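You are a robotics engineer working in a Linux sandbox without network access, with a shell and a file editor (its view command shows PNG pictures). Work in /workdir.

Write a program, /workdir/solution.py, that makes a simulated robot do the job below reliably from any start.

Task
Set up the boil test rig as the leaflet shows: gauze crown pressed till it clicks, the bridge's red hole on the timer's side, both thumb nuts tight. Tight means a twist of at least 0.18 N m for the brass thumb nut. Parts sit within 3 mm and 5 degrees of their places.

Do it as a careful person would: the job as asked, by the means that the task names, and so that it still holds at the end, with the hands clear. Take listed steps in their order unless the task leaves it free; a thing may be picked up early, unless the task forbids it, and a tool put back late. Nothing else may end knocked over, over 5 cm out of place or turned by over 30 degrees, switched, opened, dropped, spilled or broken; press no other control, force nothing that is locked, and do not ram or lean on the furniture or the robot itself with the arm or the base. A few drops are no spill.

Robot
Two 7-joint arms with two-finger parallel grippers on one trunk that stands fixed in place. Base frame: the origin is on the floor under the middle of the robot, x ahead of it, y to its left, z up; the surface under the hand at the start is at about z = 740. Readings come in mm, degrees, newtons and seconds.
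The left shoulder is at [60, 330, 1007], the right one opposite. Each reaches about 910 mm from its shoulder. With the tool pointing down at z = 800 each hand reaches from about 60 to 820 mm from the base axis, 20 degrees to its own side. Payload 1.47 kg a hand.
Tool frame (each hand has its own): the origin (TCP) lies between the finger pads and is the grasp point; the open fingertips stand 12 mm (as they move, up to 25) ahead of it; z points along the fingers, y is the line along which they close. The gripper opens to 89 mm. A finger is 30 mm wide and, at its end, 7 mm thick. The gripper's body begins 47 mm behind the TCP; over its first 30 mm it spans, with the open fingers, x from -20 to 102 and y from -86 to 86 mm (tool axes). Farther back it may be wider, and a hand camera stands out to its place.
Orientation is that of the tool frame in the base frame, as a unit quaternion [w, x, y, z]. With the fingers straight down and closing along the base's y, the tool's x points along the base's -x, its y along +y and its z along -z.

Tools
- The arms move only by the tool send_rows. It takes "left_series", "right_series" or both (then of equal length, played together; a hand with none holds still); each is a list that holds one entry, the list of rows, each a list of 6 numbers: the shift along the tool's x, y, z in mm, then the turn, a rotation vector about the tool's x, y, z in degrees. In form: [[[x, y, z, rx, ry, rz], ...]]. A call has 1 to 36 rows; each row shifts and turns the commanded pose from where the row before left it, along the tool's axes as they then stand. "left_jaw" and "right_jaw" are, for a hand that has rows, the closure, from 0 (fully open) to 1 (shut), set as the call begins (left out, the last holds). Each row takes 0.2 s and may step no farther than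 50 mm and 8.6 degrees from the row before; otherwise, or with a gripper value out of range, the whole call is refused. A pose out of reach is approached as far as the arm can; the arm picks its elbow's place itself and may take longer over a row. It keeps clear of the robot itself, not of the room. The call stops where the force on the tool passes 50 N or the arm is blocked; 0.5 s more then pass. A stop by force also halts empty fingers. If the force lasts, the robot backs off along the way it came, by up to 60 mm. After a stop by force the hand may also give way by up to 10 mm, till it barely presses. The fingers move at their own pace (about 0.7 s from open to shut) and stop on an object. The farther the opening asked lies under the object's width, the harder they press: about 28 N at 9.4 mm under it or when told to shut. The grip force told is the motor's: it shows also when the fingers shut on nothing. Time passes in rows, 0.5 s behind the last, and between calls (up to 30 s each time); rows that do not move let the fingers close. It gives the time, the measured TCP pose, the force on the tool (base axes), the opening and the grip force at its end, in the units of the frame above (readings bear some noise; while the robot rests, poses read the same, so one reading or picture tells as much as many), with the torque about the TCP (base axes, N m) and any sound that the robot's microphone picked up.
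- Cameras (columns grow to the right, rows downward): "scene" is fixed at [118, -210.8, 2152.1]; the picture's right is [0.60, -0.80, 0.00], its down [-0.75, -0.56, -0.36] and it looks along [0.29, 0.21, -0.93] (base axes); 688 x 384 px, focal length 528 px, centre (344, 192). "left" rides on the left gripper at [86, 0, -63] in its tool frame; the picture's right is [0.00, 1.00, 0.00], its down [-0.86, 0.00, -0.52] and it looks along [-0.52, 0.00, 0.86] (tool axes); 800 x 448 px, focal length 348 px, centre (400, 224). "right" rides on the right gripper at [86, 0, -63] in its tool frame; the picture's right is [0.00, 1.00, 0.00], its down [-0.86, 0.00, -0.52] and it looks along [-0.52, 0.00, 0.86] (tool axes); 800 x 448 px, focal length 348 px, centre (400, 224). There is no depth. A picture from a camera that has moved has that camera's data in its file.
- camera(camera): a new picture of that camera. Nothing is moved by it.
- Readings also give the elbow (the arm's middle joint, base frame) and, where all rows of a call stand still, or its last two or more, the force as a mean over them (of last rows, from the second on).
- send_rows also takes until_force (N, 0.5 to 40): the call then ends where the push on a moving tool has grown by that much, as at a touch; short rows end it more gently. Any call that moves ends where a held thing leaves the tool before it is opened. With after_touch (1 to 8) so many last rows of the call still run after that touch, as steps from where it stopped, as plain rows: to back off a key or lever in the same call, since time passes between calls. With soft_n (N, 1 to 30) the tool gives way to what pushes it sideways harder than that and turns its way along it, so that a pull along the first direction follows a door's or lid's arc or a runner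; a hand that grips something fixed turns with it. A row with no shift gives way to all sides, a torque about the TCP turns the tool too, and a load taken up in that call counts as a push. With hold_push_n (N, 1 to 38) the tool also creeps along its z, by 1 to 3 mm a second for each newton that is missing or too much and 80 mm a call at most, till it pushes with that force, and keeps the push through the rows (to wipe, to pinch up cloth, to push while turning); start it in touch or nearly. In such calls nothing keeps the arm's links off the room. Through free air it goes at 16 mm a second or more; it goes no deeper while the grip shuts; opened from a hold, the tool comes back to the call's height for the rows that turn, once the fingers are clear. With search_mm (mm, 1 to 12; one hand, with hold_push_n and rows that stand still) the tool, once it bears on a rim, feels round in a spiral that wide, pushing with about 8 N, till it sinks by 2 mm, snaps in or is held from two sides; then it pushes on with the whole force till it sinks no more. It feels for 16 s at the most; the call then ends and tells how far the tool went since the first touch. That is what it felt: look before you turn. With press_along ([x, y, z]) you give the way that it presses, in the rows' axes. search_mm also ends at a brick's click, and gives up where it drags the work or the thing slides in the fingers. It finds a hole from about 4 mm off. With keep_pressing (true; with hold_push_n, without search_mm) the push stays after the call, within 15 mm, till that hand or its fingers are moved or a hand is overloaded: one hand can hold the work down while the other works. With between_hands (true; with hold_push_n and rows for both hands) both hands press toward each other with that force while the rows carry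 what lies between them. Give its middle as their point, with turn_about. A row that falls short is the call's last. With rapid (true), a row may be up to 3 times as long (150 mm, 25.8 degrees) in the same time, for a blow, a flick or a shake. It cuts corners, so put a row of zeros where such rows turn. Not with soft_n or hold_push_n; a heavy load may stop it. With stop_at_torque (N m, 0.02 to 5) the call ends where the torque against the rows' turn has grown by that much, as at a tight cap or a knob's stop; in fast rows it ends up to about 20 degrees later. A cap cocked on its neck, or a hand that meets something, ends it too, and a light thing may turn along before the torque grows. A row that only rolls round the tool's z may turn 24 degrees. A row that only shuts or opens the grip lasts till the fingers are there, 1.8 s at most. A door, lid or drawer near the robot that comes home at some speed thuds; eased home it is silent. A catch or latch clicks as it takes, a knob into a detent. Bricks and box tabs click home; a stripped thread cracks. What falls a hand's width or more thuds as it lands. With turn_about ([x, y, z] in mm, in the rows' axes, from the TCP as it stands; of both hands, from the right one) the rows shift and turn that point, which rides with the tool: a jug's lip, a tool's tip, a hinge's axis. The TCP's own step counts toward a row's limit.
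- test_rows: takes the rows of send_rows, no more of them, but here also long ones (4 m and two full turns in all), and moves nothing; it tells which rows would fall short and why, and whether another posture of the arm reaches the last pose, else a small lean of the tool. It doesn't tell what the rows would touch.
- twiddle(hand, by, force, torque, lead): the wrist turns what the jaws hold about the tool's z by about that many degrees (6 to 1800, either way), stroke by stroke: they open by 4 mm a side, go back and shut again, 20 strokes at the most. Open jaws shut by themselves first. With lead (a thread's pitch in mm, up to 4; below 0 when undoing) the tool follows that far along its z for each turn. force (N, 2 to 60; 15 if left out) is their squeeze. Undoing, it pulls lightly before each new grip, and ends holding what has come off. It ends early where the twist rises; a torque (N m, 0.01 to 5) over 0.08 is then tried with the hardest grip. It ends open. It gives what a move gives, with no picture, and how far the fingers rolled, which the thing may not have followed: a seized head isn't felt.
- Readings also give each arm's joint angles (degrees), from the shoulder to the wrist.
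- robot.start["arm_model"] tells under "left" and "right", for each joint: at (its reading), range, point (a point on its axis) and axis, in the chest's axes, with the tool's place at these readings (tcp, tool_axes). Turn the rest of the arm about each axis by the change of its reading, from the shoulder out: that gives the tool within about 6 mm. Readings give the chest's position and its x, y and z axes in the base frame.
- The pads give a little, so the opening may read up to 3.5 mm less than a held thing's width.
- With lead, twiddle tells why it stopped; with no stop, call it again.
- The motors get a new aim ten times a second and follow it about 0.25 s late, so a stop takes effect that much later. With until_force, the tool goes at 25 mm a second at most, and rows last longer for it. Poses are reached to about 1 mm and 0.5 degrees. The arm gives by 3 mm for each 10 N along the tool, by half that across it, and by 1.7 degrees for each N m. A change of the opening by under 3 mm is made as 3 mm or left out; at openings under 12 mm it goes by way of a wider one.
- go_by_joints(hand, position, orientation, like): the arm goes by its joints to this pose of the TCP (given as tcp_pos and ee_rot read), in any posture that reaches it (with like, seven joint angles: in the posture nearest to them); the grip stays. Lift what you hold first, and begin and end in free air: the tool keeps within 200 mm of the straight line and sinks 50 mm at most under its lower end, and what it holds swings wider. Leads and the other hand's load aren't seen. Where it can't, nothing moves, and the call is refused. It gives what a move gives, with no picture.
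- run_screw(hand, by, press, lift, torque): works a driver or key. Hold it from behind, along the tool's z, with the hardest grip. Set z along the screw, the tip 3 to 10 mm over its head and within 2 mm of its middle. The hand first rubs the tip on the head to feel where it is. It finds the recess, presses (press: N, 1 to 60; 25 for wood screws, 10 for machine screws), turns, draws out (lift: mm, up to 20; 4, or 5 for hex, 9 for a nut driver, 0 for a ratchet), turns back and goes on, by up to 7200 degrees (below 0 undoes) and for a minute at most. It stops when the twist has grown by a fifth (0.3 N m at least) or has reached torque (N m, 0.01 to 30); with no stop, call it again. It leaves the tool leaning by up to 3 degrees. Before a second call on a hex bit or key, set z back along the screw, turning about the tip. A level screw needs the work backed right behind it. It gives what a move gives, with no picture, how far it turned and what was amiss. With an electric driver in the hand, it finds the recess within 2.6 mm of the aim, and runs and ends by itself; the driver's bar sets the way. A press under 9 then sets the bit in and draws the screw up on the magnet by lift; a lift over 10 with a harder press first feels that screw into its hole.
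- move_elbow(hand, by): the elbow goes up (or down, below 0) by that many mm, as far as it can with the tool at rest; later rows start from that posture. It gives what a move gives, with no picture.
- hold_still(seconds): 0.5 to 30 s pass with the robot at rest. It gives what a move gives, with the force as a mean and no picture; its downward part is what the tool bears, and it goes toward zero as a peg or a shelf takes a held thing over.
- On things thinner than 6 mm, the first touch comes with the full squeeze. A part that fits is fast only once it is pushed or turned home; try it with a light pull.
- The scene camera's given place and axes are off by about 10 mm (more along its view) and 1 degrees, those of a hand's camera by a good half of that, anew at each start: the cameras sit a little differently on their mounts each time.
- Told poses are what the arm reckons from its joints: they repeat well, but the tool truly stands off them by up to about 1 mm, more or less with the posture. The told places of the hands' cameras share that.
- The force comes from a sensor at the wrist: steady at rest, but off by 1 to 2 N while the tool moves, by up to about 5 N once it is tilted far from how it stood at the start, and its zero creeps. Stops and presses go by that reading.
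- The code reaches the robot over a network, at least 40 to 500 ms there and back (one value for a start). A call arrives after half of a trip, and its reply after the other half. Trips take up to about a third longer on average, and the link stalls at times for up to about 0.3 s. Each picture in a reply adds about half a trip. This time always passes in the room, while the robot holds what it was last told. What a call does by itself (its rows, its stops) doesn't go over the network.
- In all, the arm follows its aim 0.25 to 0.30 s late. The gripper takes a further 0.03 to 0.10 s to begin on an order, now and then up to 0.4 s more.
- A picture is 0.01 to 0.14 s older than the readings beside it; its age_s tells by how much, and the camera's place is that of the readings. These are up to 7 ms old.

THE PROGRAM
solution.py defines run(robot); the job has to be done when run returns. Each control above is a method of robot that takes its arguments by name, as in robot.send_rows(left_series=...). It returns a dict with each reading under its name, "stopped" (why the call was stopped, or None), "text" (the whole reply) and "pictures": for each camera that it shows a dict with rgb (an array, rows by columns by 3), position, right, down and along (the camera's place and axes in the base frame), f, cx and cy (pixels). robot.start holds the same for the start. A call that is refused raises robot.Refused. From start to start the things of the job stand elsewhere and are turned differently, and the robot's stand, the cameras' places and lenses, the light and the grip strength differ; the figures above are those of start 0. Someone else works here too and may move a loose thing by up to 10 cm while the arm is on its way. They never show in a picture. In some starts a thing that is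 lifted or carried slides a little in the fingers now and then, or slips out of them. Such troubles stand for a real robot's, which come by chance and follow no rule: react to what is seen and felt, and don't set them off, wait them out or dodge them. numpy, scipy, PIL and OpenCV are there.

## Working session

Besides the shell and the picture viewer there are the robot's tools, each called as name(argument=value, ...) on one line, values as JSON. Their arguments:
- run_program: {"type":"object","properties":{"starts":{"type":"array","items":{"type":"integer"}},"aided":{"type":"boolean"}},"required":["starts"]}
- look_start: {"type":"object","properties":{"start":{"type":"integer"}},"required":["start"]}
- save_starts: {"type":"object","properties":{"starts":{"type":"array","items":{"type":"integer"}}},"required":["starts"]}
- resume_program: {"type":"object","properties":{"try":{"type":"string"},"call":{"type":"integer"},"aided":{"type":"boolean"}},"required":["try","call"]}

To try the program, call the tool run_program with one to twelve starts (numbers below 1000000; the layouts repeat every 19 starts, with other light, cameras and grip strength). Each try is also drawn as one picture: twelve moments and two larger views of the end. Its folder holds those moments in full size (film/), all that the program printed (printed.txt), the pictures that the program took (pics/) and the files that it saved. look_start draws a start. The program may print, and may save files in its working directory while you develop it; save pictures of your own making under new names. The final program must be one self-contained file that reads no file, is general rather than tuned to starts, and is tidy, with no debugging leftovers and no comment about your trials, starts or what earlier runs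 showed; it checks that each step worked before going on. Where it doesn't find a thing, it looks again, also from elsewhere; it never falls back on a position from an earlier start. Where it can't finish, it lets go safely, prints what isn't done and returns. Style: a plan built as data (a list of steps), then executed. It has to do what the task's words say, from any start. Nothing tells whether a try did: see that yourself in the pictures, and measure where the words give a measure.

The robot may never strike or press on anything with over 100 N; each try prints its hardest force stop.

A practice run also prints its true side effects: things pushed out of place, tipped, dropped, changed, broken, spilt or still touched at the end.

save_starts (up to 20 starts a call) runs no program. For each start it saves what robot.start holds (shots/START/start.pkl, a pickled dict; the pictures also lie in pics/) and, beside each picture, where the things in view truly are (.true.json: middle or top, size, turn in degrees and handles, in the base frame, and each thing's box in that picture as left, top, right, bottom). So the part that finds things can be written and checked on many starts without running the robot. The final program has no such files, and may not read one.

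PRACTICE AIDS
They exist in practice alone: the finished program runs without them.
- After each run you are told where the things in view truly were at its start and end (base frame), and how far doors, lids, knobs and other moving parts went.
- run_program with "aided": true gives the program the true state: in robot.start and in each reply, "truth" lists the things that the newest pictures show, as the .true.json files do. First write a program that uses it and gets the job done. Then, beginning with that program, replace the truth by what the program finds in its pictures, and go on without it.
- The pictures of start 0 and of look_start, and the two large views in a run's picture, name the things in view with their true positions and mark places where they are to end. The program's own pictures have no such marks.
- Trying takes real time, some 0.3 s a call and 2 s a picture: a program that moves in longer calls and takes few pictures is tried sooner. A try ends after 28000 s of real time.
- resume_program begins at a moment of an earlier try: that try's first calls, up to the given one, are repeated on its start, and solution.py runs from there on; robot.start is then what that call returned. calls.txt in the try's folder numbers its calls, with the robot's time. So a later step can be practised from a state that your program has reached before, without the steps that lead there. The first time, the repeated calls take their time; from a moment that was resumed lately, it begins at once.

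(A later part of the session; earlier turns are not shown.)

run_program(starts=[0,4,7,8], aided=true)

```text
start 0: the program ran to its end; ended at 2065 s after 724 calls; force stops 0; side effects: none; picture: runs/024_start0/film.png
truly, at the start (base frame, mm): cream heat pad middle [424.0, 417.0, 755.0], turned -118.0 degrees; blue burner cup middle [419.0, 334.0, 756.0], turned -12.0 degrees; black felt wick middle [503.0, 410.0, 763.0], turned -173.0 degrees; tall mesh pot stand middle [616.0, 389.0, 784.0], turned 75.0 degrees; tapered test pot middle [478.0, -173.0, 781.0], turned -105.0 degrees; vented test pot lid middle [448.0, -296.0, 764.0], turned 43.0 degrees; half windscreen middle [776.0, 301.0, 791.0], turned 49.0 degrees; half windscreen middle [690.0, -162.0, 794.0], turned 70.0 degrees; square post middle [580.0, -205.0, 831.0], turned -90.0 degrees; square post middle [580.0, -275.0, 831.0], turned -90.0 degrees; thermometer bridge middle [535.0, 50.0, 757.0], turned -90.0 degrees; blue dial thermometer middle [612.0, -316.0, 769.0], turned 179.0 degrees; red dial thermometer middle [721.0, -290.0, 810.0], turned -90.0 degrees; yellow timer middle [480.0, -57.0, 761.0], turned -47.0 degrees; gauze crown middle [606.0, 293.0, 760.0], turned -123.0 degrees; brass thumb nut middle [480.0, 130.0, 759.0], turned 135.0 degrees
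truly, at the end (base frame, mm): tall mesh pot stand middle [665.0, 49.0, 794.0], turned -90.0 degrees; tapered test pot middle [668.0, 49.0, 848.0], turned -81.0 degrees; vented test pot lid middle [681.0, 51.0, 881.0], turned -81.0 degrees; half windscreen middle [633.0, 49.0, 804.0], turned 90.0 degrees; half windscreen middle [697.0, 49.0, 804.0], turned -90.0 degrees; square post middle [665.0, 145.0, 841.0], turned -1.0 degrees; square post middle [665.0, -46.0, 841.0], turned -1.0 degrees; thermometer bridge middle [666.0, 50.0, 907.0], turned -90.0 degrees; blue dial thermometer middle [705.0, -97.0, 799.0], turned -174.0 degrees; red dial thermometer middle [721.0, -291.0, 810.0], turned -90.0 degrees; gauze crown middle [664.0, 50.0, 790.0], turned -114.0 degrees; brass thumb nut middle [665.0, -46.0, 919.0], turned 100.0 degrees; brass thumb nut middle [665.0, 145.0, 919.0], turned -2.0 degrees; boil test project board middle [595.0, 50.0, 771.0], turned -90.0 degrees; test rig base middle [665.0, 50.0, 771.0], turned -90.0 degrees; boil test rig leaflet middle [882.0, 6.0, 873.0], turned -93.0 degrees
far windscreen in the groove: the screen has slid too far in the fingers
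blue thermometer in the blue hole: the blue does not go into its seat
blue thermometer in the blue hole: the blue does not go into its seat
blue thermometer in the blue hole: the blue has slid too far in the fingers
blue thermometer in the blue hole: no hand can get at the blue
blue thermometer in the blue hole: no hand can get at the blue
blue thermometer in the blue hole: no hand can get at the blue
blue thermometer in the blue hole: no hand can get at the blue
calls 724 sim 2065 real 2334 cpu 328

start 4: the program ran to its end; ended at 1909 s after 662 calls; force stops 0; side effects: none; picture: runs/024_start4/film.png
truly, at the start (base frame, mm): cream heat pad middle [465.0, 63.0, 758.0], turned 150.0 degrees; blue burner cup middle [419.0, 184.0, 756.0], turned 164.0 degrees; black felt wick middle [480.0, 301.0, 756.0], turned -167.0 degrees; tall mesh pot stand middle [639.0, 302.0, 779.0], turned -38.0 degrees; tapered test pot middle [449.0, -276.0, 781.0], turned -155.0 degrees; vented test pot lid middle [450.0, -422.0, 764.0], turned -67.0 degrees; half windscreen middle [709.0, 143.0, 794.0], turned 154.0 degrees; half windscreen middle [679.0, -336.0, 794.0], turned 65.0 degrees; square post middle [580.0, -355.0, 831.0], turned -90.0 degrees; square post middle [580.0, -425.0, 831.0], turned -90.0 degrees; thermometer bridge middle [535.0, -100.0, 757.0], turned -90.0 degrees; blue dial thermometer middle [656.0, -440.0, 799.0], turned -90.0 degrees; red dial thermometer middle [722.0, -440.0, 810.0], turned -90.0 degrees; yellow timer middle [550.0, -490.0, 756.0], turned -180.0 degrees; gauze crown middle [583.0, 155.0, 760.0], turned 67.0 degrees; brass thumb nut middle [470.0, -55.0, 759.0], turned -90.0 degrees
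truly, at the end (base frame, mm): cream heat pad middle [666.0, -99.0, 768.0], turned 123.0 degrees; tall mesh pot stand middle [665.0, -99.0, 794.0], turned -90.0 degrees; tapered test pot middle [673.0, -99.0, 847.0], turned -90.0 degrees; vented test pot lid middle [666.0, -98.0, 882.0], turned 93.0 degrees; half windscreen middle [633.0, -99.0, 804.0], turned 90.0 degrees; half windscreen middle [697.0, -99.0, 804.0], turned -90.0 degrees; square post middle [665.0, -194.0, 841.0], turned -1.0 degrees; square post middle [665.0, -4.0, 841.0], turned 179.0 degrees; thermometer bridge middle [666.0, -99.0, 907.0], turned -90.0 degrees; blue dial thermometer middle [666.0, -99.0, 883.0], turned 18.0 degrees; red dial thermometer middle [667.0, -146.0, 872.0], turned -59.0 degrees; yellow timer middle [613.0, -190.0, 771.0], turned -90.0 degrees; gauze crown middle [666.0, -99.0, 790.0], turned -58.0 degrees; brass thumb nut middle [665.0, -4.0, 919.0], turned -138.0 degrees; brass thumb nut middle [665.0, -194.0, 919.0], turned -62.0 degrees
left post in its socket: the post does not go into its seat
right post in its socket: the post does not go into its seat
timer in its frame: the timer has slid too far in the fingers
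calls 662 sim 1909 real 2047 cpu 272

start 7: the program ran to its end; ended at 795 s after 337 calls; force stops 0; side effects: none; picture: runs/024_start7/film.png
truly, at the start (base frame, mm): cream heat pad middle [447.0, 237.0, 758.0], turned -103.0 degrees; blue burner cup middle [614.0, 308.0, 760.0], turned -115.0 degrees; black felt wick middle [491.0, 322.0, 763.0], turned 176.0 degrees; tall mesh pot stand middle [530.0, 250.0, 784.0], turned -90.0 degrees; tapered test pot middle [417.0, -229.0, 781.0], turned -81.0 degrees; vented test pot lid middle [433.0, -411.0, 764.0], turned -74.0 degrees; half windscreen middle [674.0, 174.0, 794.0], turned -76.0 degrees; half windscreen middle [640.0, -278.0, 794.0], turned -56.0 degrees; square post middle [530.0, -305.0, 831.0], turned -90.0 degrees; square post middle [530.0, -375.0, 831.0], turned -90.0 degrees; thermometer bridge middle [485.0, -50.0, 757.0], turned -90.0 degrees; blue dial thermometer middle [606.0, -390.0, 799.0], turned -90.0 degrees; red dial thermometer middle [700.0, -433.0, 754.0], turned -68.0 degrees; yellow timer middle [516.0, -265.0, 761.0], turned -163.0 degrees; gauze crown middle [558.0, 128.0, 760.0], turned -177.0 degrees; brass thumb nut middle [447.0, 146.0, 759.0], turned -108.0 degrees
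truly, at the end (base frame, mm): cream heat pad middle [616.0, -49.0, 768.0], turned -21.0 degrees; blue burner cup middle [617.0, -50.0, 778.0], turned 85.0 degrees; tall mesh pot stand middle [616.0, -49.0, 794.0], turned 90.0 degrees; tapered test pot middle [624.0, -50.0, 847.0], turned -90.0 degrees; vented test pot lid middle [616.0, -51.0, 882.0], turned -142.0 degrees; half windscreen middle [674.0, 174.0, 794.0], turned -76.0 degrees; half windscreen middle [755.0, -271.0, 768.0], turned -81.0 degrees; square post middle [530.0, -305.0, 831.0], turned -90.0 degrees; square post middle [530.0, -375.0, 831.0], turned -90.0 degrees; thermometer bridge middle [485.0, -50.0, 757.0], turned -90.0 degrees; blue dial thermometer middle [606.0, -390.0, 799.0], turned -90.0 degrees; red dial thermometer middle [700.0, -433.0, 754.0], turned -68.0 degrees; yellow timer middle [516.0, -265.0, 761.0], turned -163.0 degrees; gauze crown middle [617.0, -50.0, 790.0], turned 148.0 degrees; brass thumb nut middle [447.0, 146.0, 759.0], turned -108.0 degrees; brass thumb nut middle [395.0, -109.0, 759.0], turned -169.0 degrees
heat pad in the inner ring: the pad does not show where it was
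far windscreen in the groove: stopped in row 6 (right hand): the held thing left the tool; the commanded pose is now the measured one
far windscreen in the groove: no hand can get at the screen
far windscreen in the groove: no hand can get at the screen
far windscreen in the groove: no hand can get at the screen
far windscreen in the groove: no hand can get at the screen
calls 337 sim 795 real 978 cpu 258

start 8: the program ran to its end; ended at 1773 s after 635 calls; force stops 0; side effects: none; picture: runs/024_start8/film.png
truly, at the start (base frame, mm): cream heat pad middle [362.0, 142.0, 758.0], turned 99.0 degrees; blue burner cup middle [383.0, 273.0, 760.0], turned -90.0 degrees; black felt wick middle [326.0, 374.0, 759.0], turned 12.0 degrees; tall mesh pot stand middle [480.0, 300.0, 784.0], turned -90.0 degrees; tapered test pot middle [330.0, -137.0, 782.0], turned -120.0 degrees; vented test pot lid middle [403.0, -357.0, 764.0], turned -162.0 degrees; half windscreen middle [583.0, 303.0, 794.0], turned -71.0 degrees; half windscreen middle [587.0, -171.0, 794.0], turned -173.0 degrees; square post middle [480.0, -255.0, 831.0], turned -90.0 degrees; square post middle [480.0, -325.0, 831.0], turned -90.0 degrees; thermometer bridge middle [435.0, 0.0, 757.0], turned -90.0 degrees; blue dial thermometer middle [556.0, -340.0, 799.0], turned -90.0 degrees; red dial thermometer middle [415.0, -282.0, 762.0], turned 83.0 degrees; yellow timer middle [450.0, -146.0, 761.0], turned 83.0 degrees; gauze crown middle [361.0, 61.0, 760.0], turned -120.0 degrees; brass thumb nut middle [538.0, 175.0, 759.0], turned 123.0 degrees
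truly, at the end (base frame, mm): cream heat pad middle [566.0, 0.0, 768.0], turned 159.0 degrees; tall mesh pot stand middle [566.0, 0.0, 794.0], turned -90.0 degrees; tapered test pot middle [573.0, 0.0, 847.0], turned -89.0 degrees; vented test pot lid middle [566.0, -1.0, 882.0], turned 146.0 degrees; half windscreen middle [534.0, 0.0, 804.0], turned 90.0 degrees; half windscreen middle [597.0, 0.0, 804.0], turned -90.0 degrees; square post middle [565.0, 95.0, 841.0], turned 179.0 degrees; square post middle [565.0, -95.0, 841.0], turned -91.0 degrees; thermometer bridge middle [565.0, 0.0, 907.0], turned -90.0 degrees; blue dial thermometer middle [566.0, 0.0, 883.0], turned -165.0 degrees; red dial thermometer middle [565.0, -47.0, 872.0], turned -154.0 degrees; yellow timer middle [512.0, -90.0, 771.0], turned -89.0 degrees; gauze crown middle [565.0, 0.0, 790.0], turned -34.0 degrees; brass thumb nut middle [565.0, 95.0, 919.0], turned -80.0 degrees; brass thumb nut middle [565.0, -95.0, 919.0], turned -62.0 degrees
pot on the stand: the pot does not show where it was
calls 635 sim 1772 real 1924 cpu 295
```

```bash
cd /workdir; cat /tmp/chk2.txt; cut -c1-420 /tmp/plans.txt; awk '/CHECKPOINT 14/,0' runs/024_start0/log.txt | grep -v examine | cut -c1-175 | head -120
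```

```text
0 52s pad:l5/p22 cup:l5/p22 wic:l2/p0 cro:l1/p0 sta:l0/p0 pot:r1/p14 lid:r1/p14 scr:r8/p4 scr:l5/p-14 pos:l4/p-22 pos:r0/p-4 bri:l2/p0 nut:l1/p0 nut:r2/p-2 blu:r11/p90w3>r6/p45 red:r1/p-14 tim:l4/p22
1 56s pad:r5/p-4 cup:l2/p0 wic:l2/p-4 cro:l1/p4 sta:l0/p4 pot:l1/p8 lid:r1/p14 scr:l3/p-4 scr:NONE[[24, 6], [108, 119]] pos:l1/p-4 pos:r0/p0 bri:l2/p0 nut:l1/p2 nut:l1/p2 blu:r10/p-90w34>r6/p45 red:r5/p45 tim:l8/p22
2 24s pad:l2/p0 cup:l2/p4 wic:l2/p-4 cro:l1/p-4 sta:l0/p-4 pot:r1/p-4 lid:r1/p8 scr:r7/p4 scr:l6/p-32 pos:r2/p-22 pos:r0/p0 bri:r2/p0 nut:l1/p0 nut:r4/p0 blu:r10/p104w11>r6/p45 red:r1/p-14 tim:r6/p22
3 118s pad:r2/p0 cup:l2/p-4 wic:l2/p-8 cro:l2/p8 sta:l1/p-8 pot:r0/p4 lid:r1/p8 scr:l8/p-14w3>l4/p-14 scr:NONE[[0, 2], [109, 98]] pos:r1/p-14 pos:r0/p0 bri:r2/p0 nut:l1/p-2 nut:r1/p0 blu:r11/p54w11>r6/p45 red:r0/p-8 tim:l5/p22
4 68s pad:r1/p0 cup:r3/p0 wic:l3/p-14 cro:l2/p-14 sta:l2/p14 pot:r1/p8 lid:r1/p8 scr:r3/p4 scr:l3/p-4 pos:r0/p-8 pos:r0/p0 bri:r2/p0 nut:r1/p-4 nut:r1/p0 blu:r0/p-8 red:r0/p-8 tim:r11/p4w43>l5/p22
5 92s pad:r3/p8 cup:l3/p8 wic:l2/p0 cro:l2/p8 sta:l1/p4 pot:r2/p14 lid:r2/p14 scr:r3/p0 scr:l3/p0 pos:r0/p4 pos:r0/p4 bri:r2/p0 nut:l1/p2 nut:r3/p4 blu:r8/p60 red:r0/p0 tim:r10/p0w29>l5/p22
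6 18s pad:l2/p4 cup:l2/p0 wic:l7/p22 cro:l1/p0 sta:l0/p4 pot:r1/p-4 lid:r1/p14 scr:l3/p0 scr:l6/p14 pos:r2/p-14 pos:r0/p0 bri:l2/p0 nut:l0/p0 nut:r4/p0 blu:r8/p32 red:r0/p-8 tim:r5/p22
7 23s pad:l2/p4 cup:l1/p0 wic:l2/p4 cro:l1/p0 sta:l1/p-4 pot:r1/p8 lid:r1/p8 scr:r3/p0 scr:l2/p0 pos:r0/p-4 pos:r0/p0 bri:r2/p0 nut:l1/p2 nut:r1/p0 blu:r0/p-4 red:r6/p45 tim:l8/p22
8 40s pad:r2/p0 cup:l3/p8 wic:l12/p45w43>l2/p4 cro:r1/p0 sta:l0/p4 pot:l2/p-8 lid:r1/p8 scr:r3/p0 scr:l2/p0 pos:r1/p4 pos:r0/p4 bri:l2/p0 nut:l0/p0 nut:r0/p0 blu:r0/p4 red:r12/p-67w11>r6/p60 tim:r9/p8w43>l5/p22
9 33s pad:r2/p0 cup:r3/p0 wic:l4/p14 cro:r1/p0 sta:l1/p4 pot:r1/p4 lid:r1/p8 scr:r3/p0 scr:l3/p0 pos:r0/p4 pos:r0/p4 bri:r2/p0 nut:l1/p0 nut:r4/p6 blu:r12/p-88w11>l6/p45 red:r0/p0 tim:r10/p4w43>l5/p22
10 26s pad:r3/p-4 cup:l4/p-22 wic:l5/p22 cro:l2/p-14 sta:r2/p14 pot:r1/p-8 lid:r1/p-8 scr:r7/p-45 scr:l4/p-8 pos:r2/p-22 pos:r0/p-4 bri:r4/p8 nut:l4/p-8 nut:l10/p22w29>r1/p-2 blu:r10/p-139w11>r6/p45 red:r2/p22 tim:r9/p-45
11 21s pad:l4/p22 cup:l2/p0 wic:l6/p22 cro:l1/p0 sta:l0/p0 pot:l1/p-4 lid:r1/p14 scr:l4/p8 scr:r3/p0 pos:l4/p-22 pos:r0/p-4 bri:l3/p0 nut:l0/p0 nut:l3/p-8 blu:NONE[[0, 0], [25, 29]] red:r1/p-14 tim:l6/p22
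12 25s pad:r1/p0 cup:l4/p-8 wic:l3/p-8 cro:r1/p-4 sta:l2/p-14 pot:r0/p8 lid:r0/p8 scr:r3/p4 scr:l6/p-32 pos:r0/p-8 pos:r0/p0 bri:r2/p0 nut:r2/p-4 nut:r8/p22w29>r1/p0 blu:r11/p-90w3>r6/p45 red:r0/p-8 tim:r8/p-45
13 33s pad:l2/p4 cup:l3/p8 wic:l8/p32w43>l2/p4 cro:l1/p-8 sta:l0/p0 pot:l1/p0 lid:r1/p-8 scr:l3/p0 scr:r3/p-8 pos:r2/p-14 pos:r0/p0 bri:l2/p0 nut:l1/p0 nut:l2/p-2 blu:r1/p-8 red:r8/p60 tim:r9/p8w29>r5/p22
14 45s pad:r2/p0 cup:l4/p8 wic:l2/p0 cro:l2/p14 sta:l1/p4 pot:r1/p14 lid:r2/p14 scr:r3/p0 scr:l2/p0 pos:r0/p4 pos:r0/p4 bri:r2/p0 nut:l1/p0 nut:r2/p0 blu:r12/p-97w11>l6/p45 red:r0/p0 tim:r10/p4w43>l4/p22
15 31s pad:r3/p8 cup:r2/p4 wic:r4/p8 cro:r2/p0 sta:l1/p8 pot:r1/p14 lid:r1/p14 scr:r3/p0 scr:l3/p0 pos:r0/p4 pos:r0/p4 bri:r2/p4 nut:l0/p0 nut:l9/p14w29>r1/p0 blu:r0/p4 red:r7/p60 tim:r8/p-45
16 50s pad:r2/p0 cup:l3/p8 wic:l3/p8 cro:l1/p4 sta:l0/p4 pot:r1/p14 lid:r1/p14 scr:r3/p0 scr:l2/p0 pos:r0/p4 pos:r0/p4 bri:r2/p0 nut:l0/p0 nut:r8/p22w29>r1/p0 blu:r12/p93w11>r6/p60 red:r13/p-61w11>r6/p45 tim:l6/p22
17 39s pad:l2/p4 cup:l2/p4 wic:l2/p4 cro:l1/p0 sta:l0/p0 pot:r1/p8 lid:r1/p8 scr:r3/p4 scr:NONE[[0, 27], [112, 118]] pos:r1/p-8 pos:r0/p0 bri:r2/p0 nut:l1/p0 nut:r1/p0 blu:NONE[[0, 0], [30, 30]] red:r0/p-4 tim:r8/p45
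18 30s pad:l1/p0 cup:l2/p0 wic:l2/p8 cro:l4/p32 sta:l2/p22 pot:r1/p4 lid:r1/p8 scr:r3/p-4 scr:l6/p-14 pos:r2/p-14 pos:r0/p0 bri:l2/p0 nut:l1/p0 nut:r4/p0 blu:NONE[[0, 0], [28, 30]] red:r0/p-8 tim:r5/p22
 486 CHECKPOINT 14
 486 > do 'blue thermomet' [1420s/1729s]
 490 . r right_jaw=0.0 p [-66.2 -423.2 111.5] F [-0.1 -0.5 1.2] w 88.8 0.0
 493 < locate True <blue [-48.8 -331.1 7.3] t90>err[0.2 -0.8 0. ] t90/90
 493 > take Move(right blue c12.5 w11 p54 lean17/0 STAGE) [1438s/1747s]
 495 support 0.45/110 [-49.5 -413.2 7.6]
 496 . r until_force=5 p [-57.7 -324.5 37.7] F [-0.4 -0.1 0.9] w 23.6 0.0
 497 . r right_jaw=0.99 p [-57.7 -324.5 37.8] F [-0.5 -0.1 0.9] w 12.0 27.9
 498 < inspect [-30.3 8.1 88. -61.6 79.9 -80.4] err[-0.7 -0.8 -0.5] t90/91 0.54/77 0.52 0.61 0.48 0.53 0.39 0.40
 499 . r until_force=12 p [-58.3 -324.8 68.4] F [-0.4 -0.4 0.3] w 12.0 28.4
 500 < inspect [-30.3 8.1 88. -61.6 79.9 -80.4] err[-0.3 -0.1 0.1] t90/91 0.56/88 0.58 0.58 0.59 0.24 0.38 0.40
 500 > lay right [-24.3 -205.7 39.3 -166.3 -68.9 0. ] 11.00 [1456s/1760s]
 502 . r until_force=3.0 p [-24.5 -205.7 39.2] F [-0.3 -0.2 0.9] w 12.0 27.6 stopped in row 14 TOUCH
 502 < lower 5.85 
 503 . r right_jaw=0.73 p [-24.5 -205.8 39.1] F [-0.4 -0.2 0.6] w 24.0 0.0
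 511 < locate True <blue [-16.7 -211.6 7.3] t80>err[0.2 -0.6 0.8] t80/79
 511 > take Move(right blue c4.4 w34 p45 lean35/45 seat) [1484s/1782s]
 513 support 0.62/130 [40.4 -269.5 -6.9]
 514 . r until_force=5 p [-29. -199.7 24.2] F [-1.3 0.1 0. ] w 44.0 0.1
 515 . r right_jaw=0.73 p [-28.6 -199.5 24.3] F [-1.2 0.2 -0.1] w 33.5 23.1
 516 < inspect [-13.1 3.3 102.6 17.7 134. -7.3] err[-0.8 -1.5 1. ] t80/79 0.50/101 0.50 0.55 0.42 0.40 0.38 0.40
 517 . r until_force=12 p [-29. -200.4 54. ] F [-1.1 0.1 -0.2] w 33.5 23.6
 518 < inspect [-13.7 3.5 102.8 18. 134.3 -7. ] err[-0.1 -1.3 -0.2] t80/79 0.42/101 0.55 0.54 0.48 0.48 0.52 0.42
 518 > insert Move(right blue c4.4 w34 p45 lean35/45 seat) 'blue thermomet' [1498s/1795s]
 520 < inspect [-13.7 3.5 102.8 18. 134.3 -7. ] err[-0.6 -0.7 0.2] t0/1 0.51/101 0.52 0.45 0.51 0.48 0.49 0.54
 520 < seat_of [-0.3 -0.9 74. 0. 0. 0. ] 
 521 . r until_force=3.0 p [-2.3 -15.1 226. ] F [0.2 -0.5 1.6] w 33.5 23.0 stopped in row 19 TOUCH
 521 < lower 49.16 
 522 . r until_force=9.0 p [-2.5 -14.7 224.9] F [0.7 -0.2 2.3] w 33.5 23.2 stopped in row 6 TOUCH
 524 < inspect [-13.7 3.5 102.8 18. 134.3 -7. ] err[-0.3 -0.5 -0.3] t1/1 0.51/101 0.53 0.52 0.49 0.47 0.49 0.52
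 524 < seat_of [-1.1 -0.9 74. 0. 0. 0. ] 
 525 . r until_force=3.0 p [-4.1 -14.5 225.9] F [0.3 -0.5 1.4] w 33.5 22.8 stopped in row 18 TOUCH
 525 < lower 49.06 
 526 . r until_force=9.0 p [-3.3 -15.3 225. ] F [0.8 -0.3 2.5] w 33.5 23.6 stopped in row 5 TOUCH
 528 < inspect [-13.7 3.5 102.8 18. 134.3 -7. ] err[-0.2 -0.9 -0.7] t1/1 0.53/101 0.53 0.48 0.51 0.48 0.43 0.51
 528 < seat_of [-1.2 -0.9 74. 0. 0. 0. ] 
 529 . r until_force=3.0 p [-2.6 -13.5 225.8] F [0.4 -0.6 1.7] w 33.5 23.0 stopped in row 18 TOUCH
 529 < lower 48.96 
 530 . r until_force=9.0 p [-3.6 -13.5 225.1] F [0.7 -0.4 2.3] w 33.5 23.2 stopped in row 6 TOUCH
 532 < inspect [-13.7 3.5 102.8 18. 134.3 -7. ] err[-1. -0.6 -0.7] t1/1 0.51/101 0.55 0.48 0.56 0.53 0.49 0.53
 532 < seat_of [-1. -0.9 74. 0. 0. 0. ] 
 533 . r until_force=3.0 p [-4. -16. 225.9] F [0.9 0.4 1.7] w 33.5 22.9 stopped in row 18 TOUCH
 533 < lower 49.06 
 534 . r until_force=9.0 p [-3.9 -16.3 225. ] F [0.9 0.3 3. ] w 33.5 23.3 stopped in row 5 TOUCH
 536 < inspect [-13.6 3.5 103. 18.1 134.7 -6.9] err[-1.2 -1.5 -0.6] t1/1 0.45/101 0.51 0.51 0.50 0.49 0.51 0.51
 536 < seat_of [-0.1 -0.9 74. 0. 0. 0. ] 
 537 . r until_force=3.0 p [-4.2 -14.9 226.6] F [1. -0.8 0.8] w 33.5 23.1 stopped in row 17 TOUCH
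 537 < lower 49.59 
 538 . r until_force=9.0 p [-3. -14.4 224.9] F [0.9 -0.4 2. ] w 33.5 22.3 stopped in row 6 TOUCH
 540 < inspect [-13.6 3.5 103. 18.1 134.7 -6.9] err[-0.4 -1.4 -0.3] t1/1 0.52/102 0.52 0.52 0.51 0.52 0.42 0.40
 540 < seat_of [-0.8 -0.9 74. 0. 0. 0. ] 
 541 . r until_force=3.0 p [-3. -14.9 226.5] F [0.1 -0.3 1.1] w 33.5 23.2 stopped in row 17 TOUCH
 541 < lower 49.49 
 542 . r until_force=9.0 p [-2.5 -15.2 225. ] F [0.6 -0.3 2.1] w 33.5 23.3 stopped in row 6 TOUCH
 544 < inspect [-13.6 3.5 103. 18.1 134.7 -6.9] err[-0.3 -1.5 -1.1] t1/1 0.52/102 0.52 0.53 0.52 0.52 0.40 0.42
 544 < seat_of [-0.3 -0.9 74. 0. 0. 0. ] 
 545 . r until_force=3.0 p [-2.4 -10.7 252.6] F [0.3 -0.3 1.7] w 33.5 23.2 stopped in row 8 TOUCH
 545 < lower 75.59 
 547 < inspect [-13.6 3.5 103. 18.1 134.7 -6.9] err[-0.2 -1.3 -0.9] t0/1 0.52/102 0.51 0.52 0.49 0.51 0.35 0.47
 547 < seat_of [-0.4 -0.9 74. 0. 0. 0. ] 
 548 . r until_force=3.0 p [-3.9 -17. 226. ] F [0.7 0.2 1.1] w 33.5 23.3 stopped in row 17 TOUCH
 548 < lower 48.99 
 549 . r until_force=9.0 p [-2.7 -17.9 224.6] F [0.7 0.4 1.6] w 33.5 23.3 stopped in row 6 TOUCH
 550 PRINT blue thermometer in the blue hole: the blue does not go into its seat
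 550 > lay right [-34.4 -195.4 21. 140. -58.6 59.2] 33.50 [1570s/1922s]
 552 . r until_force=3.0 p [-34.4 -195. 21.2] F [-0.9 0.2 0.3] w 33.5 23.6 stopped in row 14 TOUCH
 552 < lower 6.16 
 553 . r right_jaw=0.48 p [-34.7 -195.3 21. ] F [-1.3 -0.2 -0.3] w 46.4 0.1
 561 < locate True <blue [-20.7 -208.3 7.3] t90>err[-0.5 -0.9 -0.2] t90/90
 561 > take Move(right blue c5.7 w34 p45 lean45/45 seat) [1602s/1947s]
 563 . r right_jaw=0.47 p [-54.4 -173.6 50.4] F [-1.6 0.3 0.2] w 47.2 0.1
 564 support 0.56/129 [37.8 -267.5 7. ]
 565 . r until_force=5 p [-34.2 -194.2 20.2] F [-1.3 0.1 -0.1] w 47.2 0.1
 566 . r right_jaw=0.73 p [-34.1 -194. 20.5] F [-1.3 0.2 0.5] w 33.5 22.8
 567 < inspect [-13.6 -0.1 102.5 0. 134.8 0. ] err[-0.1 -1.1 -0.4] t90/90 0.46/103 0.47 0.49 0.43 0.44 0.39 0.50
 568 . r until_force=12 p [-33.8 -194.1 49.7] F [-1.6 0.4 -0.2] w 33.5 22.9
 569 < inspect [-13.6 -0.1 102.5 0. 134.8 0. ] err[-0.7 -1.2 -0.2] t90/90 0.54/103 0.54 0.50 0.52 0.47 0.57 0.45
 569 > insert Move(right blue c5.7 w34 p45 lean45/45 seat) 'blue thermomet' [1620s/1960s]
 571 < inspect [-13.6 -0.1 102.5 0. 134.8 0. ] err[-0.4 -0.3 -0.5] t0/0 0.51/103 0.51 0.48 0.42 0.46 0.38 0.39
 571 < seat_of [-0.2 -0.9 74. 0. 0. 0. ] 
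 572 . r until_force=3.0 p [-3.5 -13.2 225.6] F [0.8 -0.2 2.5] w 33.5 22.9 stopped in row 20 TOUCH
 572 < lower 49.08 
 573 . r until_force=9.0 p [-2.8 -13.6 224.6] F [0.8 -0.6 2.7] w 33.5 22.7 stopped in row 6 TOUCH
 575 < inspect [-13.6 -0.1 102.5 0. 134.8 0. ] err[-0.4 -0.3 -1.2] t1/0 0.48/103 0.48 0.49 0.48 0.37 0.35 0.43
 575 < seat_of [-1. -0.9 74. 0. 0. 0. ] 
 576 . r until_force=3.0 p [-3.7 -13.6 226.4] F [0.4 -0.6 1.9] w 33.5 23.2 stopped in row 17 TOUCH
 576 < lower 49.88 
 577 . r until_force=9.0 p [-2.9 -14.1 224.7] F [0.8 -0.4 2.6] w 33.5 22.8 stopped in row 5 TOUCH
 579 < inspect [-13.6 -0.1 102.5 0. 134.8 0. ] err[0. -0.4 -0.1] t0/0 0.50/103 0.52 0.51 0.41 0.48 0.39 0.41
 579 < seat_of [-1.1 -0.9 74. 0. 0. 0. ] 
 580 . r until_force=3.0 p [-3.2 -12.2 225.9] F [0.5 -0.3 2.2] w 33.5 22.9 stopped in row 18 TOUCH
 580 < lower 49.38 
 581 . r until_force=9.0 p [-3.3 -12.6 224.7] F [0.6 -0.1 2.3] w 33.5 23.1 stopped in row 6 TOUCH
 583 < inspect [-14.2 -0.1 102.3 0.2 134. 0.1] err[-0.2 -0.8 -0.5] t1/0 0.45/103 0.54 0.47 0.49 0.47 0.36 0.45
 583 < seat_of [-1.1 -0.9 74. 0. 0. 0. ] 
 584 . r until_force=3.0 p [-5. -15.9 226.8] F [1. 0. 2.1] w 33.5 22.7 stopped in row 17 TOUCH
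 584 < lower 50.46 
 585 . r until_force=9.0 p [-4.2 -16. 224.7] F [0.8 -0.3 3.1] w 33.2 22.9 stopped in row 6 TOUCH
 587 < inspect [-13.7 -0.1 102.6 0.2 134. 0.2] err[-0.4 -1.9 -1.1] t1/2 0.39/101 0.51 0.51 0.51 0.54 0.50 0.53
 587 < seat_of [-0. -0.9 74. 0. 0. 0. ] 
 588 . r until_force=3.0 p [-4.5 -14.6 225.4] F [0.4 -0.3 1.4] w 33.2 23.0 stopped in row 18 TOUCH
 588 < lower 48.79 
 589 . r until_force=9.0 p [-3.4 -14.6 224.4] F [0.7 -0.1 2.3] w 33.2 23.0 stopped in row 5 TOUCH
 591 < inspect [-13.7 -0.1 102.6 0.2 134. 0.2] err[-0.3 -2.1 -0.3] t0/2 0.51/101 0.52 0.52 0.38 0.42 0.52 0.46
 591 < seat_of [-1.2 -0.9 74. 0. 0. 0. ] 
 592 . r until_force=3.0 p [-2.6 -15.1 224.9] F [0.4 -0.4 1.8] w 33.2 22.9 stopped in row 18 TOUCH
 592 < lower 48.29 
 593 . r until_force=9.0 p [-1.8 -14.6 223.9] F [0.3 -0.1 2.4] w 33.2 22.7 stopped in row 5 TOUCH
 595 < inspect [-13.7 -0.1 102.6 0.2 134. 0.2] err[-0.5 -1.6 -0.5] t1/1 0.50/101 0.52 0.52 0.40 0.52 0.51 0.46
 595 < seat_of [-0.5 -1. 74. 0. 0. 0. ] 
 596 . r until_force=3.0 p [-3.3 -10.4 252.1] F [0.1 -0.1 1.9] w 33.2 22.9 stopped in row 9 TOUCH
 596 < lower 75.49 
 598 < inspect [-13.7 -0.1 102.6 0.2 134. 0.2] err[-0.3 -2. -0.5] t0/2 0.47/101 0.48 0.51 0.42 0.51 0.45 0.51
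 598 < seat_of [-0.6 -0.9 74. 0. 0. 0. ] 
 599 . r until_force=3.0 p [-3.7 -18.4 252. ] F [0. 0. 2.3] w 33.2 23.4 stopped in row 9 TOUCH
 599 < lower 75.39 
 600 PRINT blue thermometer in the blue hole: the blue does not go into its seat
 600 > lay right [-34.2 -195.7 20.7 141.4 -58.9 57.2] 33.20 [1688s/2072s]
 602 . r until_force=3.0 p [-34.1 -196.2 20.9] F [-1.5 0.3 0.6] w 33.2 23.3 stopped in row 13 TOUCH
 602 < lower 6.21 
```

```bash
cd /workdir; cat dev/moves.py; python3 dev/moves.py 024_start0 024_start4 024_start7 024_start8 | cut -c1-260 | head -70; awk '/CHECKPOINT 5/,/CHECKPOINT 9/' runs/024_start0/log.txt | grep -v examine | cut -c1-175 | head -100
```

```text
"""dev/moves.py RUN : changes of true poses of things that are not in the hand"""
import sys,pickle,glob,numpy as np
N={'cream heat pad':'pad','blue burner cup':'cup','black felt wick':'wick','tall mesh pot stand':'stand','tapered test pot':'pot','vented test pot lid':'lid','half windscreen':'screen','square post':'post','thermometer bridge':'bridge','blue dial thermometer':'blue','red dial thermometer':'red','yellow timer':'timer','gauze crown':'crown','brass thumb nut':'nut'}
for run in sys.argv[1:]:
    recs=pickle.load(open(f'/workdir/runs/{run}/pics.pkl','rb'));known={};held={};rig=recs[-1]['rig'][:3,3];print(run);out=0
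    for r in recs:
        if r['load']: held[r['load']]=r['n']
        for t in r['truth'] or []:
            n=N.get(t['name'])
            if not n or n==r['load']: continue
            c=np.array(t['centre'])-rig;L=known.setdefault(n,[]);s=(c,t['yaw'],t['tilt'],r['n'])
            k=min(range(len(L)),key=lambda i:np.linalg.norm(L[i][0]-c),default=None)
            if k is None or (n in('screen','post','nut') and np.linalg.norm(L[k][0]-c)>40): L.append(s);continue
            o=L[k];d=np.linalg.norm(o[0]-c);dy=(t['yaw']-o[1]+180)%360-180
            if (d>2.3 or abs(dy)>3 or abs(t['tilt']-o[2])>2) and held.get(n,-1)<o[3] and (out:=out+1)<9: print('  ',n,'calls %d-%d'%(o[3],r['n']),o[0].round(),'->',c.round(),'yaw %+.0f tilt %d>%d'%(dy,o[2],t['tilt']))
            L[k]=s
024_start0
   blue calls 21-27 [ -52. -366.    7.] -> [ -49. -366.    7.] yaw +0 tilt 90>90
   pot calls 252-254 [ 8.  0. 85.] -> [ 5.  0. 86.] yaw +6 tilt 0>31
   lid calls 252-254 [ -0.  -1. 120.] -> [ 17.   2. 119.] yaw +19 tilt 0>31
   nut calls 460-484 [  1. -95. 164.] -> [  1. -96. 157.] yaw +154 tilt 0>0
024_start4
   nut calls 486-510 [ -0.  94. 164.] -> [ -0.  95. 157.] yaw +149 tilt 0>0
   nut calls 536-560 [ -0. -95. 164.] -> [ -0. -95. 157.] yaw +152 tilt 0>0
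024_start7
   pad calls 82-84 [-168.  287.   -4.] -> [-175.  317.   -4.] yaw +1 tilt 0>0
024_start8
   nut calls 436-460 [ -0.  95. 164.] -> [ -0.  95. 157.] yaw +158 tilt 0>0
 191 CHECKPOINT 5
 191 > do 'pot on the sta' [435s/668s]
 194 . r go_by_joints p [-154.2 -221.2 239.4] F [-0.5 -0.3 0.2] w 88.8 0.1
 200 < locate True <pot [-193.4 -220.9 16.7] t0>err[-0.4 0. 0.8] t0/0
 200 > take Move(right pot c1.6 w63 p-8 lean8/8 seat) [463s/692s]
 202 support 0.73/253 [-193.5 -221.2 -9. ]
 203 . r until_force=5 p [-194.1 -221.4 49.4] F [-0.9 -0.2 0.1] w 76.0 0.1
 204 . r right_jaw=0.41 p [-194.3 -221.4 49.3] F [-0.9 -0.5 0.4] w 63.2 25.0
 205 < inspect [-1.1 -0. 58.4 -179.2 0.2 -12.9] err[-0.1 -0.8 0.6] t0/0 0.62/281 0.63 0.63 0.29 0.28 0.26 0.30
 206 . r until_force=12 p [-194.2 -221.2 79.2] F [-1. -0.6 -0.4] w 63.2 25.0
 207 < inspect [-1.1 -0. 58.4 -179.2 0.2 -12.9] err[-1. -0.6 0.5] t0/0 0.59/281 0.60 0.60 0.34 0.29 0.32 0.25
 207 > insert Move(right pot c1.6 w63 p-8 lean8/8 seat) 'pot on the sta' [478s/704s]
 209 < inspect [-1.1 -0. 58.4 -179.2 0.2 -12.9] err[0. -0.8 0.4] t1/1 0.57/281 0.60 0.60 0.33 0.36 0.36 0.24
 209 < seat_of [-0.2 -0.3 57.2 0. 0. 0. ] 
 210 . r until_force=3.0 p [-0.7 -0.7 115.1] F [-0.5 -0.6 0.6] w 63.2 25.3 stopped in row 9 TOUCH
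 210 < lower -0.55 
 211 . r right_jaw=0.15 p [-0.8 -0.7 115. ] F [-0.8 -0.8 0.2] w 76.0 0.0
 216 < check <pot [-0.2 -0.5 82.6] t0> off 0.7 0.7 err[-0.9 -0.8 0.8] t0/0 0.39/513 0.39 0.39 0.39 0.39 0.39 0.39
 216 PRINT Done: pot on the stand
 216 CHECKPOINT 6
 216 > do 'lid on the pot' [494s/720s]
 222 < locate True <lid [-216.3 -345.7 -3.4] t0>err[0. 0. -0.3] t0/0
 222 > take Move(right lid c1.2 w17 p14 lean14/14 seat) [510s/733s]
 224 support 0.67/182 [-217. -346.3 -10. ]
 225 . r until_force=5 p [-213.3 -342.9 26.1] F [-0.4 -0.4 -0.1] w 29.6 0.0
 226 . r right_jaw=0.92 p [-213.1 -342.8 26.4] F [-0.5 -0.4 0.2] w 17.2 23.7
 227 < inspect [3.7 3.6 36.4 160.4 66.6 -19.6] err[-0.9 -0.3 -0.3] t0/0 0.61/147 0.61 0.61 0.61 0.61 0.41 0.48
 228 . r until_force=12 p [-213.6 -342.8 56.6] F [-0.6 -0.9 -0.7] w 17.2 24.1
 229 < inspect [3.7 3.6 36.4 160.4 66.6 -19.6] err[-0.4 -1.3 -0.1] t0/0 0.60/147 0.60 0.60 0.60 0.60 0.33 0.43
 229 > insert Move(right lid c1.2 w17 p14 lean14/14 seat) 'lid on the pot' [522s/745s]
 231 < inspect [3.7 3.6 36.4 160.4 66.6 -19.6] err[-0.4 0.2 0. ] t0/0 0.55/147 0.56 0.56 0.56 0.50 0.50 0.48
 231 < seat_of [-0.5 -0.2 109.6 0. 0. 0. ] 
 232 . r until_force=3.0 p [-1.6 -5.2 144.4] F [-0.4 -1. 1. ] w 17.2 24.0 stopped in row 9 TOUCH
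 232 < lower -1.59 
 233 . r right_jaw=0.7 p [-1.6 -5.2 144.3] F [-0.6 -0.8 0.5] w 26.8 0.2
 238 < check <lid [-0.3 -0.7 115.6] t0> off 1.0 0.4 err[0.1 -0. 0.7] t0/0 0.28/258 0.29 0.29 0.62 0.63 0.62
 238 PRINT Done: lid on the pot
 238 CHECKPOINT 7
 238 > do 'far windscreen' [543s/764s]
 245 < locate True <screen [18.8 -209.9 33.3] t0>err[-0.5 -0.5 -0.4] t0/0
 245 > take Move(right screen c8.2 w3 p4 lean4/4 seat) [563s/781s]
 247 support 0.66/216 [55.3 -222.9 -10. ]
 248 . r until_force=5 p [36.2 -167.6 90.4] F [-0.6 -0.8 0. ] w 16.4 0.0
 249 . r right_jaw=1.0 p [36.1 -167.6 90.3] F [-0.6 -0.9 -0.2] w 3.6 25.3
 250 < inspect [36.8 -45.2 99.9 -60.5 165.6 2.1] err[0.2 0. -0.1] t0/0 0.62/198 0.62 0.64 0.60 0.58 0.57 0.48
 251 . r until_force=12 p [36.6 -167.2 120.4] F [-0.3 -0.4 -0.7] w 3.6 25.8
 252 < inspect [36.8 -45.2 99.9 -60.5 165.6 2.1] err[0.7 -0.6 0. ] t0/0 0.73/198 0.77 0.77 0.77 0.70 0.76 0.71
 252 > insert Move(right screen c8.2 w3 p4 lean4/4 seat) 'far windscreen' [578s/793s]
 254 < inspect [39.3 -42.9 100.4 60.5 -164.9 2. ] err[-1. -1.8 -1.3] t9/8 0.23/117 0.30 0.36 0.55 0.37 0.35 0.38
 254 < seat_of [0.4 -0.7 0. 0. 0. 0. ] 
 254 PRINT far windscreen in the groove: the screen has slid too far in the fingers
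 254 > lay right [-37.1 -189.2 90.4 161.3 -74.7 6.2] 3.60 [588s/804s]
 256 . r until_force=3.0 p [-36.2 -189.1 90.3] F [-0.6 -0.5 0.4] w 3.6 25.6 stopped in row 14 TOUCH
 256 < lower 5.88 
 257 . r right_jaw=0.81 p [-36.2 -189.2 90.2] F [-0.6 -0.5 -0.1] w 16.8 0.0
 264 < locate True <screen [-80.3 -190.6 33.3] t0>err[-0.8 -0.6 -0.4] t0/0
 264 > take Move(left screen c4.0 w3 p8 lean8/8 seat) [613s/830s]
 267 support 0.59/217 [-80.9 -229.1 -10. ]
 268 . l until_force=5 p [-112.9 -180. 90.7] F [0.6 0.1 0.2] w 15.6 0.0
 269 . l left_jaw=1.0 p [-114. -180.7 90.7] F [0.4 0.2 0.3] w 3.6 25.5
 270 < inspect [48.7 32.7 100.6 84.3 150.9 -5.6] err[-1.3 -0.8 -0.3] t0/1 0.57/204 0.56 0.61 0.55 0.52 0.42 0.33
 271 . l until_force=12 p [-113.2 -180.5 120.6] F [0.5 0.2 -0.2] w 3.6 25.6
 272 < inspect [48.3 32.9 101. 83.9 151.3 -5.2] err[-1.1 -0.4 -0.6] t0/1 0.56/204 0.64 0.66 0.63 0.59 0.55 0.61
 272 > insert Move(left screen c4.0 w3 p8 lean8/8 seat) 'far windscreen' [634s/848s]
 275 < inspect [48.4 32.5 100.9 84.2 150.9 -5. ] err[-1. -0.7 -0.1] t0/0 0.62/205 0.68 0.68 0.68 0.57 0.67 0.58
 276 . l until_force=4.0 p [47.5 33.5 128.6] F [1. 0.7 0.1] w 3.6 25.6
 277 < inspect [48.4 32.5 100.9 84.2 150.9 -5. ] err[-1. 0.6 -0.7] t0/1 0.59/128 0.58 0.59 0.60 0.54 0.45 0.46
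 277 < seat_of [0.1 0.1 0. 0. 0. 0. ] 
 278 . l until_force=3.0 p [48.5 32.7 100.9] F [0.9 0.4 0.6] w 3.6 25.8 stopped in row 9 TOUCH
 278 < lower -0.07 
 279 . l left_jaw=0.9 p [48.5 32.7 100.9] F [0.9 0.4 0.2] w 8.0 0.0
 284 < check <screen [39.1 -0.2 43.2] t0> off 1.0 0.5 err[-1.1 -0.6 -0.5] t0/0 0.61/295 0.44 0.65 0.47 0.65 0.65 0.67
 284 PRINT Done: far windscreen in the groove
 284 CHECKPOINT 8
 284 > do 'near windscree' [667s/877s]
 291 < locate True <screen [106.3 254.7 30.9] t9>err[-0.4 -1.1 -0.6] t9/9
 291 > take Move(left screen c4.7 w3 p-22 lean13/22 seat) [687s/891s]
 293 support 0.59/151 [128.1 230.1 -16.7]
 294 . l until_force=5 p [137.7 288.4 82.3] F [1.2 0.3 0.2] w 15.9 0.1
 295 . l left_jaw=1.0 p [137.6 288.4 82. ] F [1.3 0.3 0.2] w 3.6 25.3
 296 < inspect [42.7 -39.4 97.9 55.2 -150.4 13.4] err[0.1 -0.6 -0.7] t9/9 0.34/133 0.34 0.70 0.36 0.47 0.21 0.21
 297 . l until_force=12 p [137.6 288.4 112.7] F [1.1 0.4 -0.3] w 3.6 24.8
 298 < inspect [42.7 -39.4 97.9 55.2 -150.4 13.4] err[0.1 -0.6 -0. ] t9/9 0.65/126 0.68 0.69 0.68 0.34 0.60 0.49
 298 > insert Move(left screen c4.7 w3 p-22 lean13/22 seat) 'near windscree' [699s/901s]
 300 < inspect [42.7 -39.2 97.6 55.6 -150.5 13.7] err[0.1 0.1 0.9] t3/3 0.65/126 0.71 0.72 0.71 0.41 0.58 0.13
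 301 . l until_force=4.0 p [-42.6 39.4 125.7] F [1. 0.2 -0.3] w 3.6 25.6
 302 < inspect [42.5 -39.2 98.7 55.2 -150.2 13.8] err[-0.6 0.3 -1. ] t1/1 0.45/55 0.52 0.52 0.34 0.33 0.31 0.35
 302 < seat_of [-0.1 -0.1 0. 0. 0. 180. ] 
 303 . l until_force=3.0 p [-42.6 38.9 98.8] F [0.6 0.3 0.4] w 3.6 25.3 stopped in row 9 TOUCH
 303 < lower 0.09 
 304 . l left_jaw=0.82 p [-42.7 39. 98.7] F [0.3 0.4 0. ] w 15.9 0.1
 309 < check <screen [-38.1 -0.2 42.9] t0> off 0.8 0.3 err[0.1 -0.6 -0.7] t0/0 0.39/296 0.29 0.45 0.40 0.45 0.62 0.64
 309 PRINT Done: near windscreen in the groove
 309 CHECKPOINT 9
```

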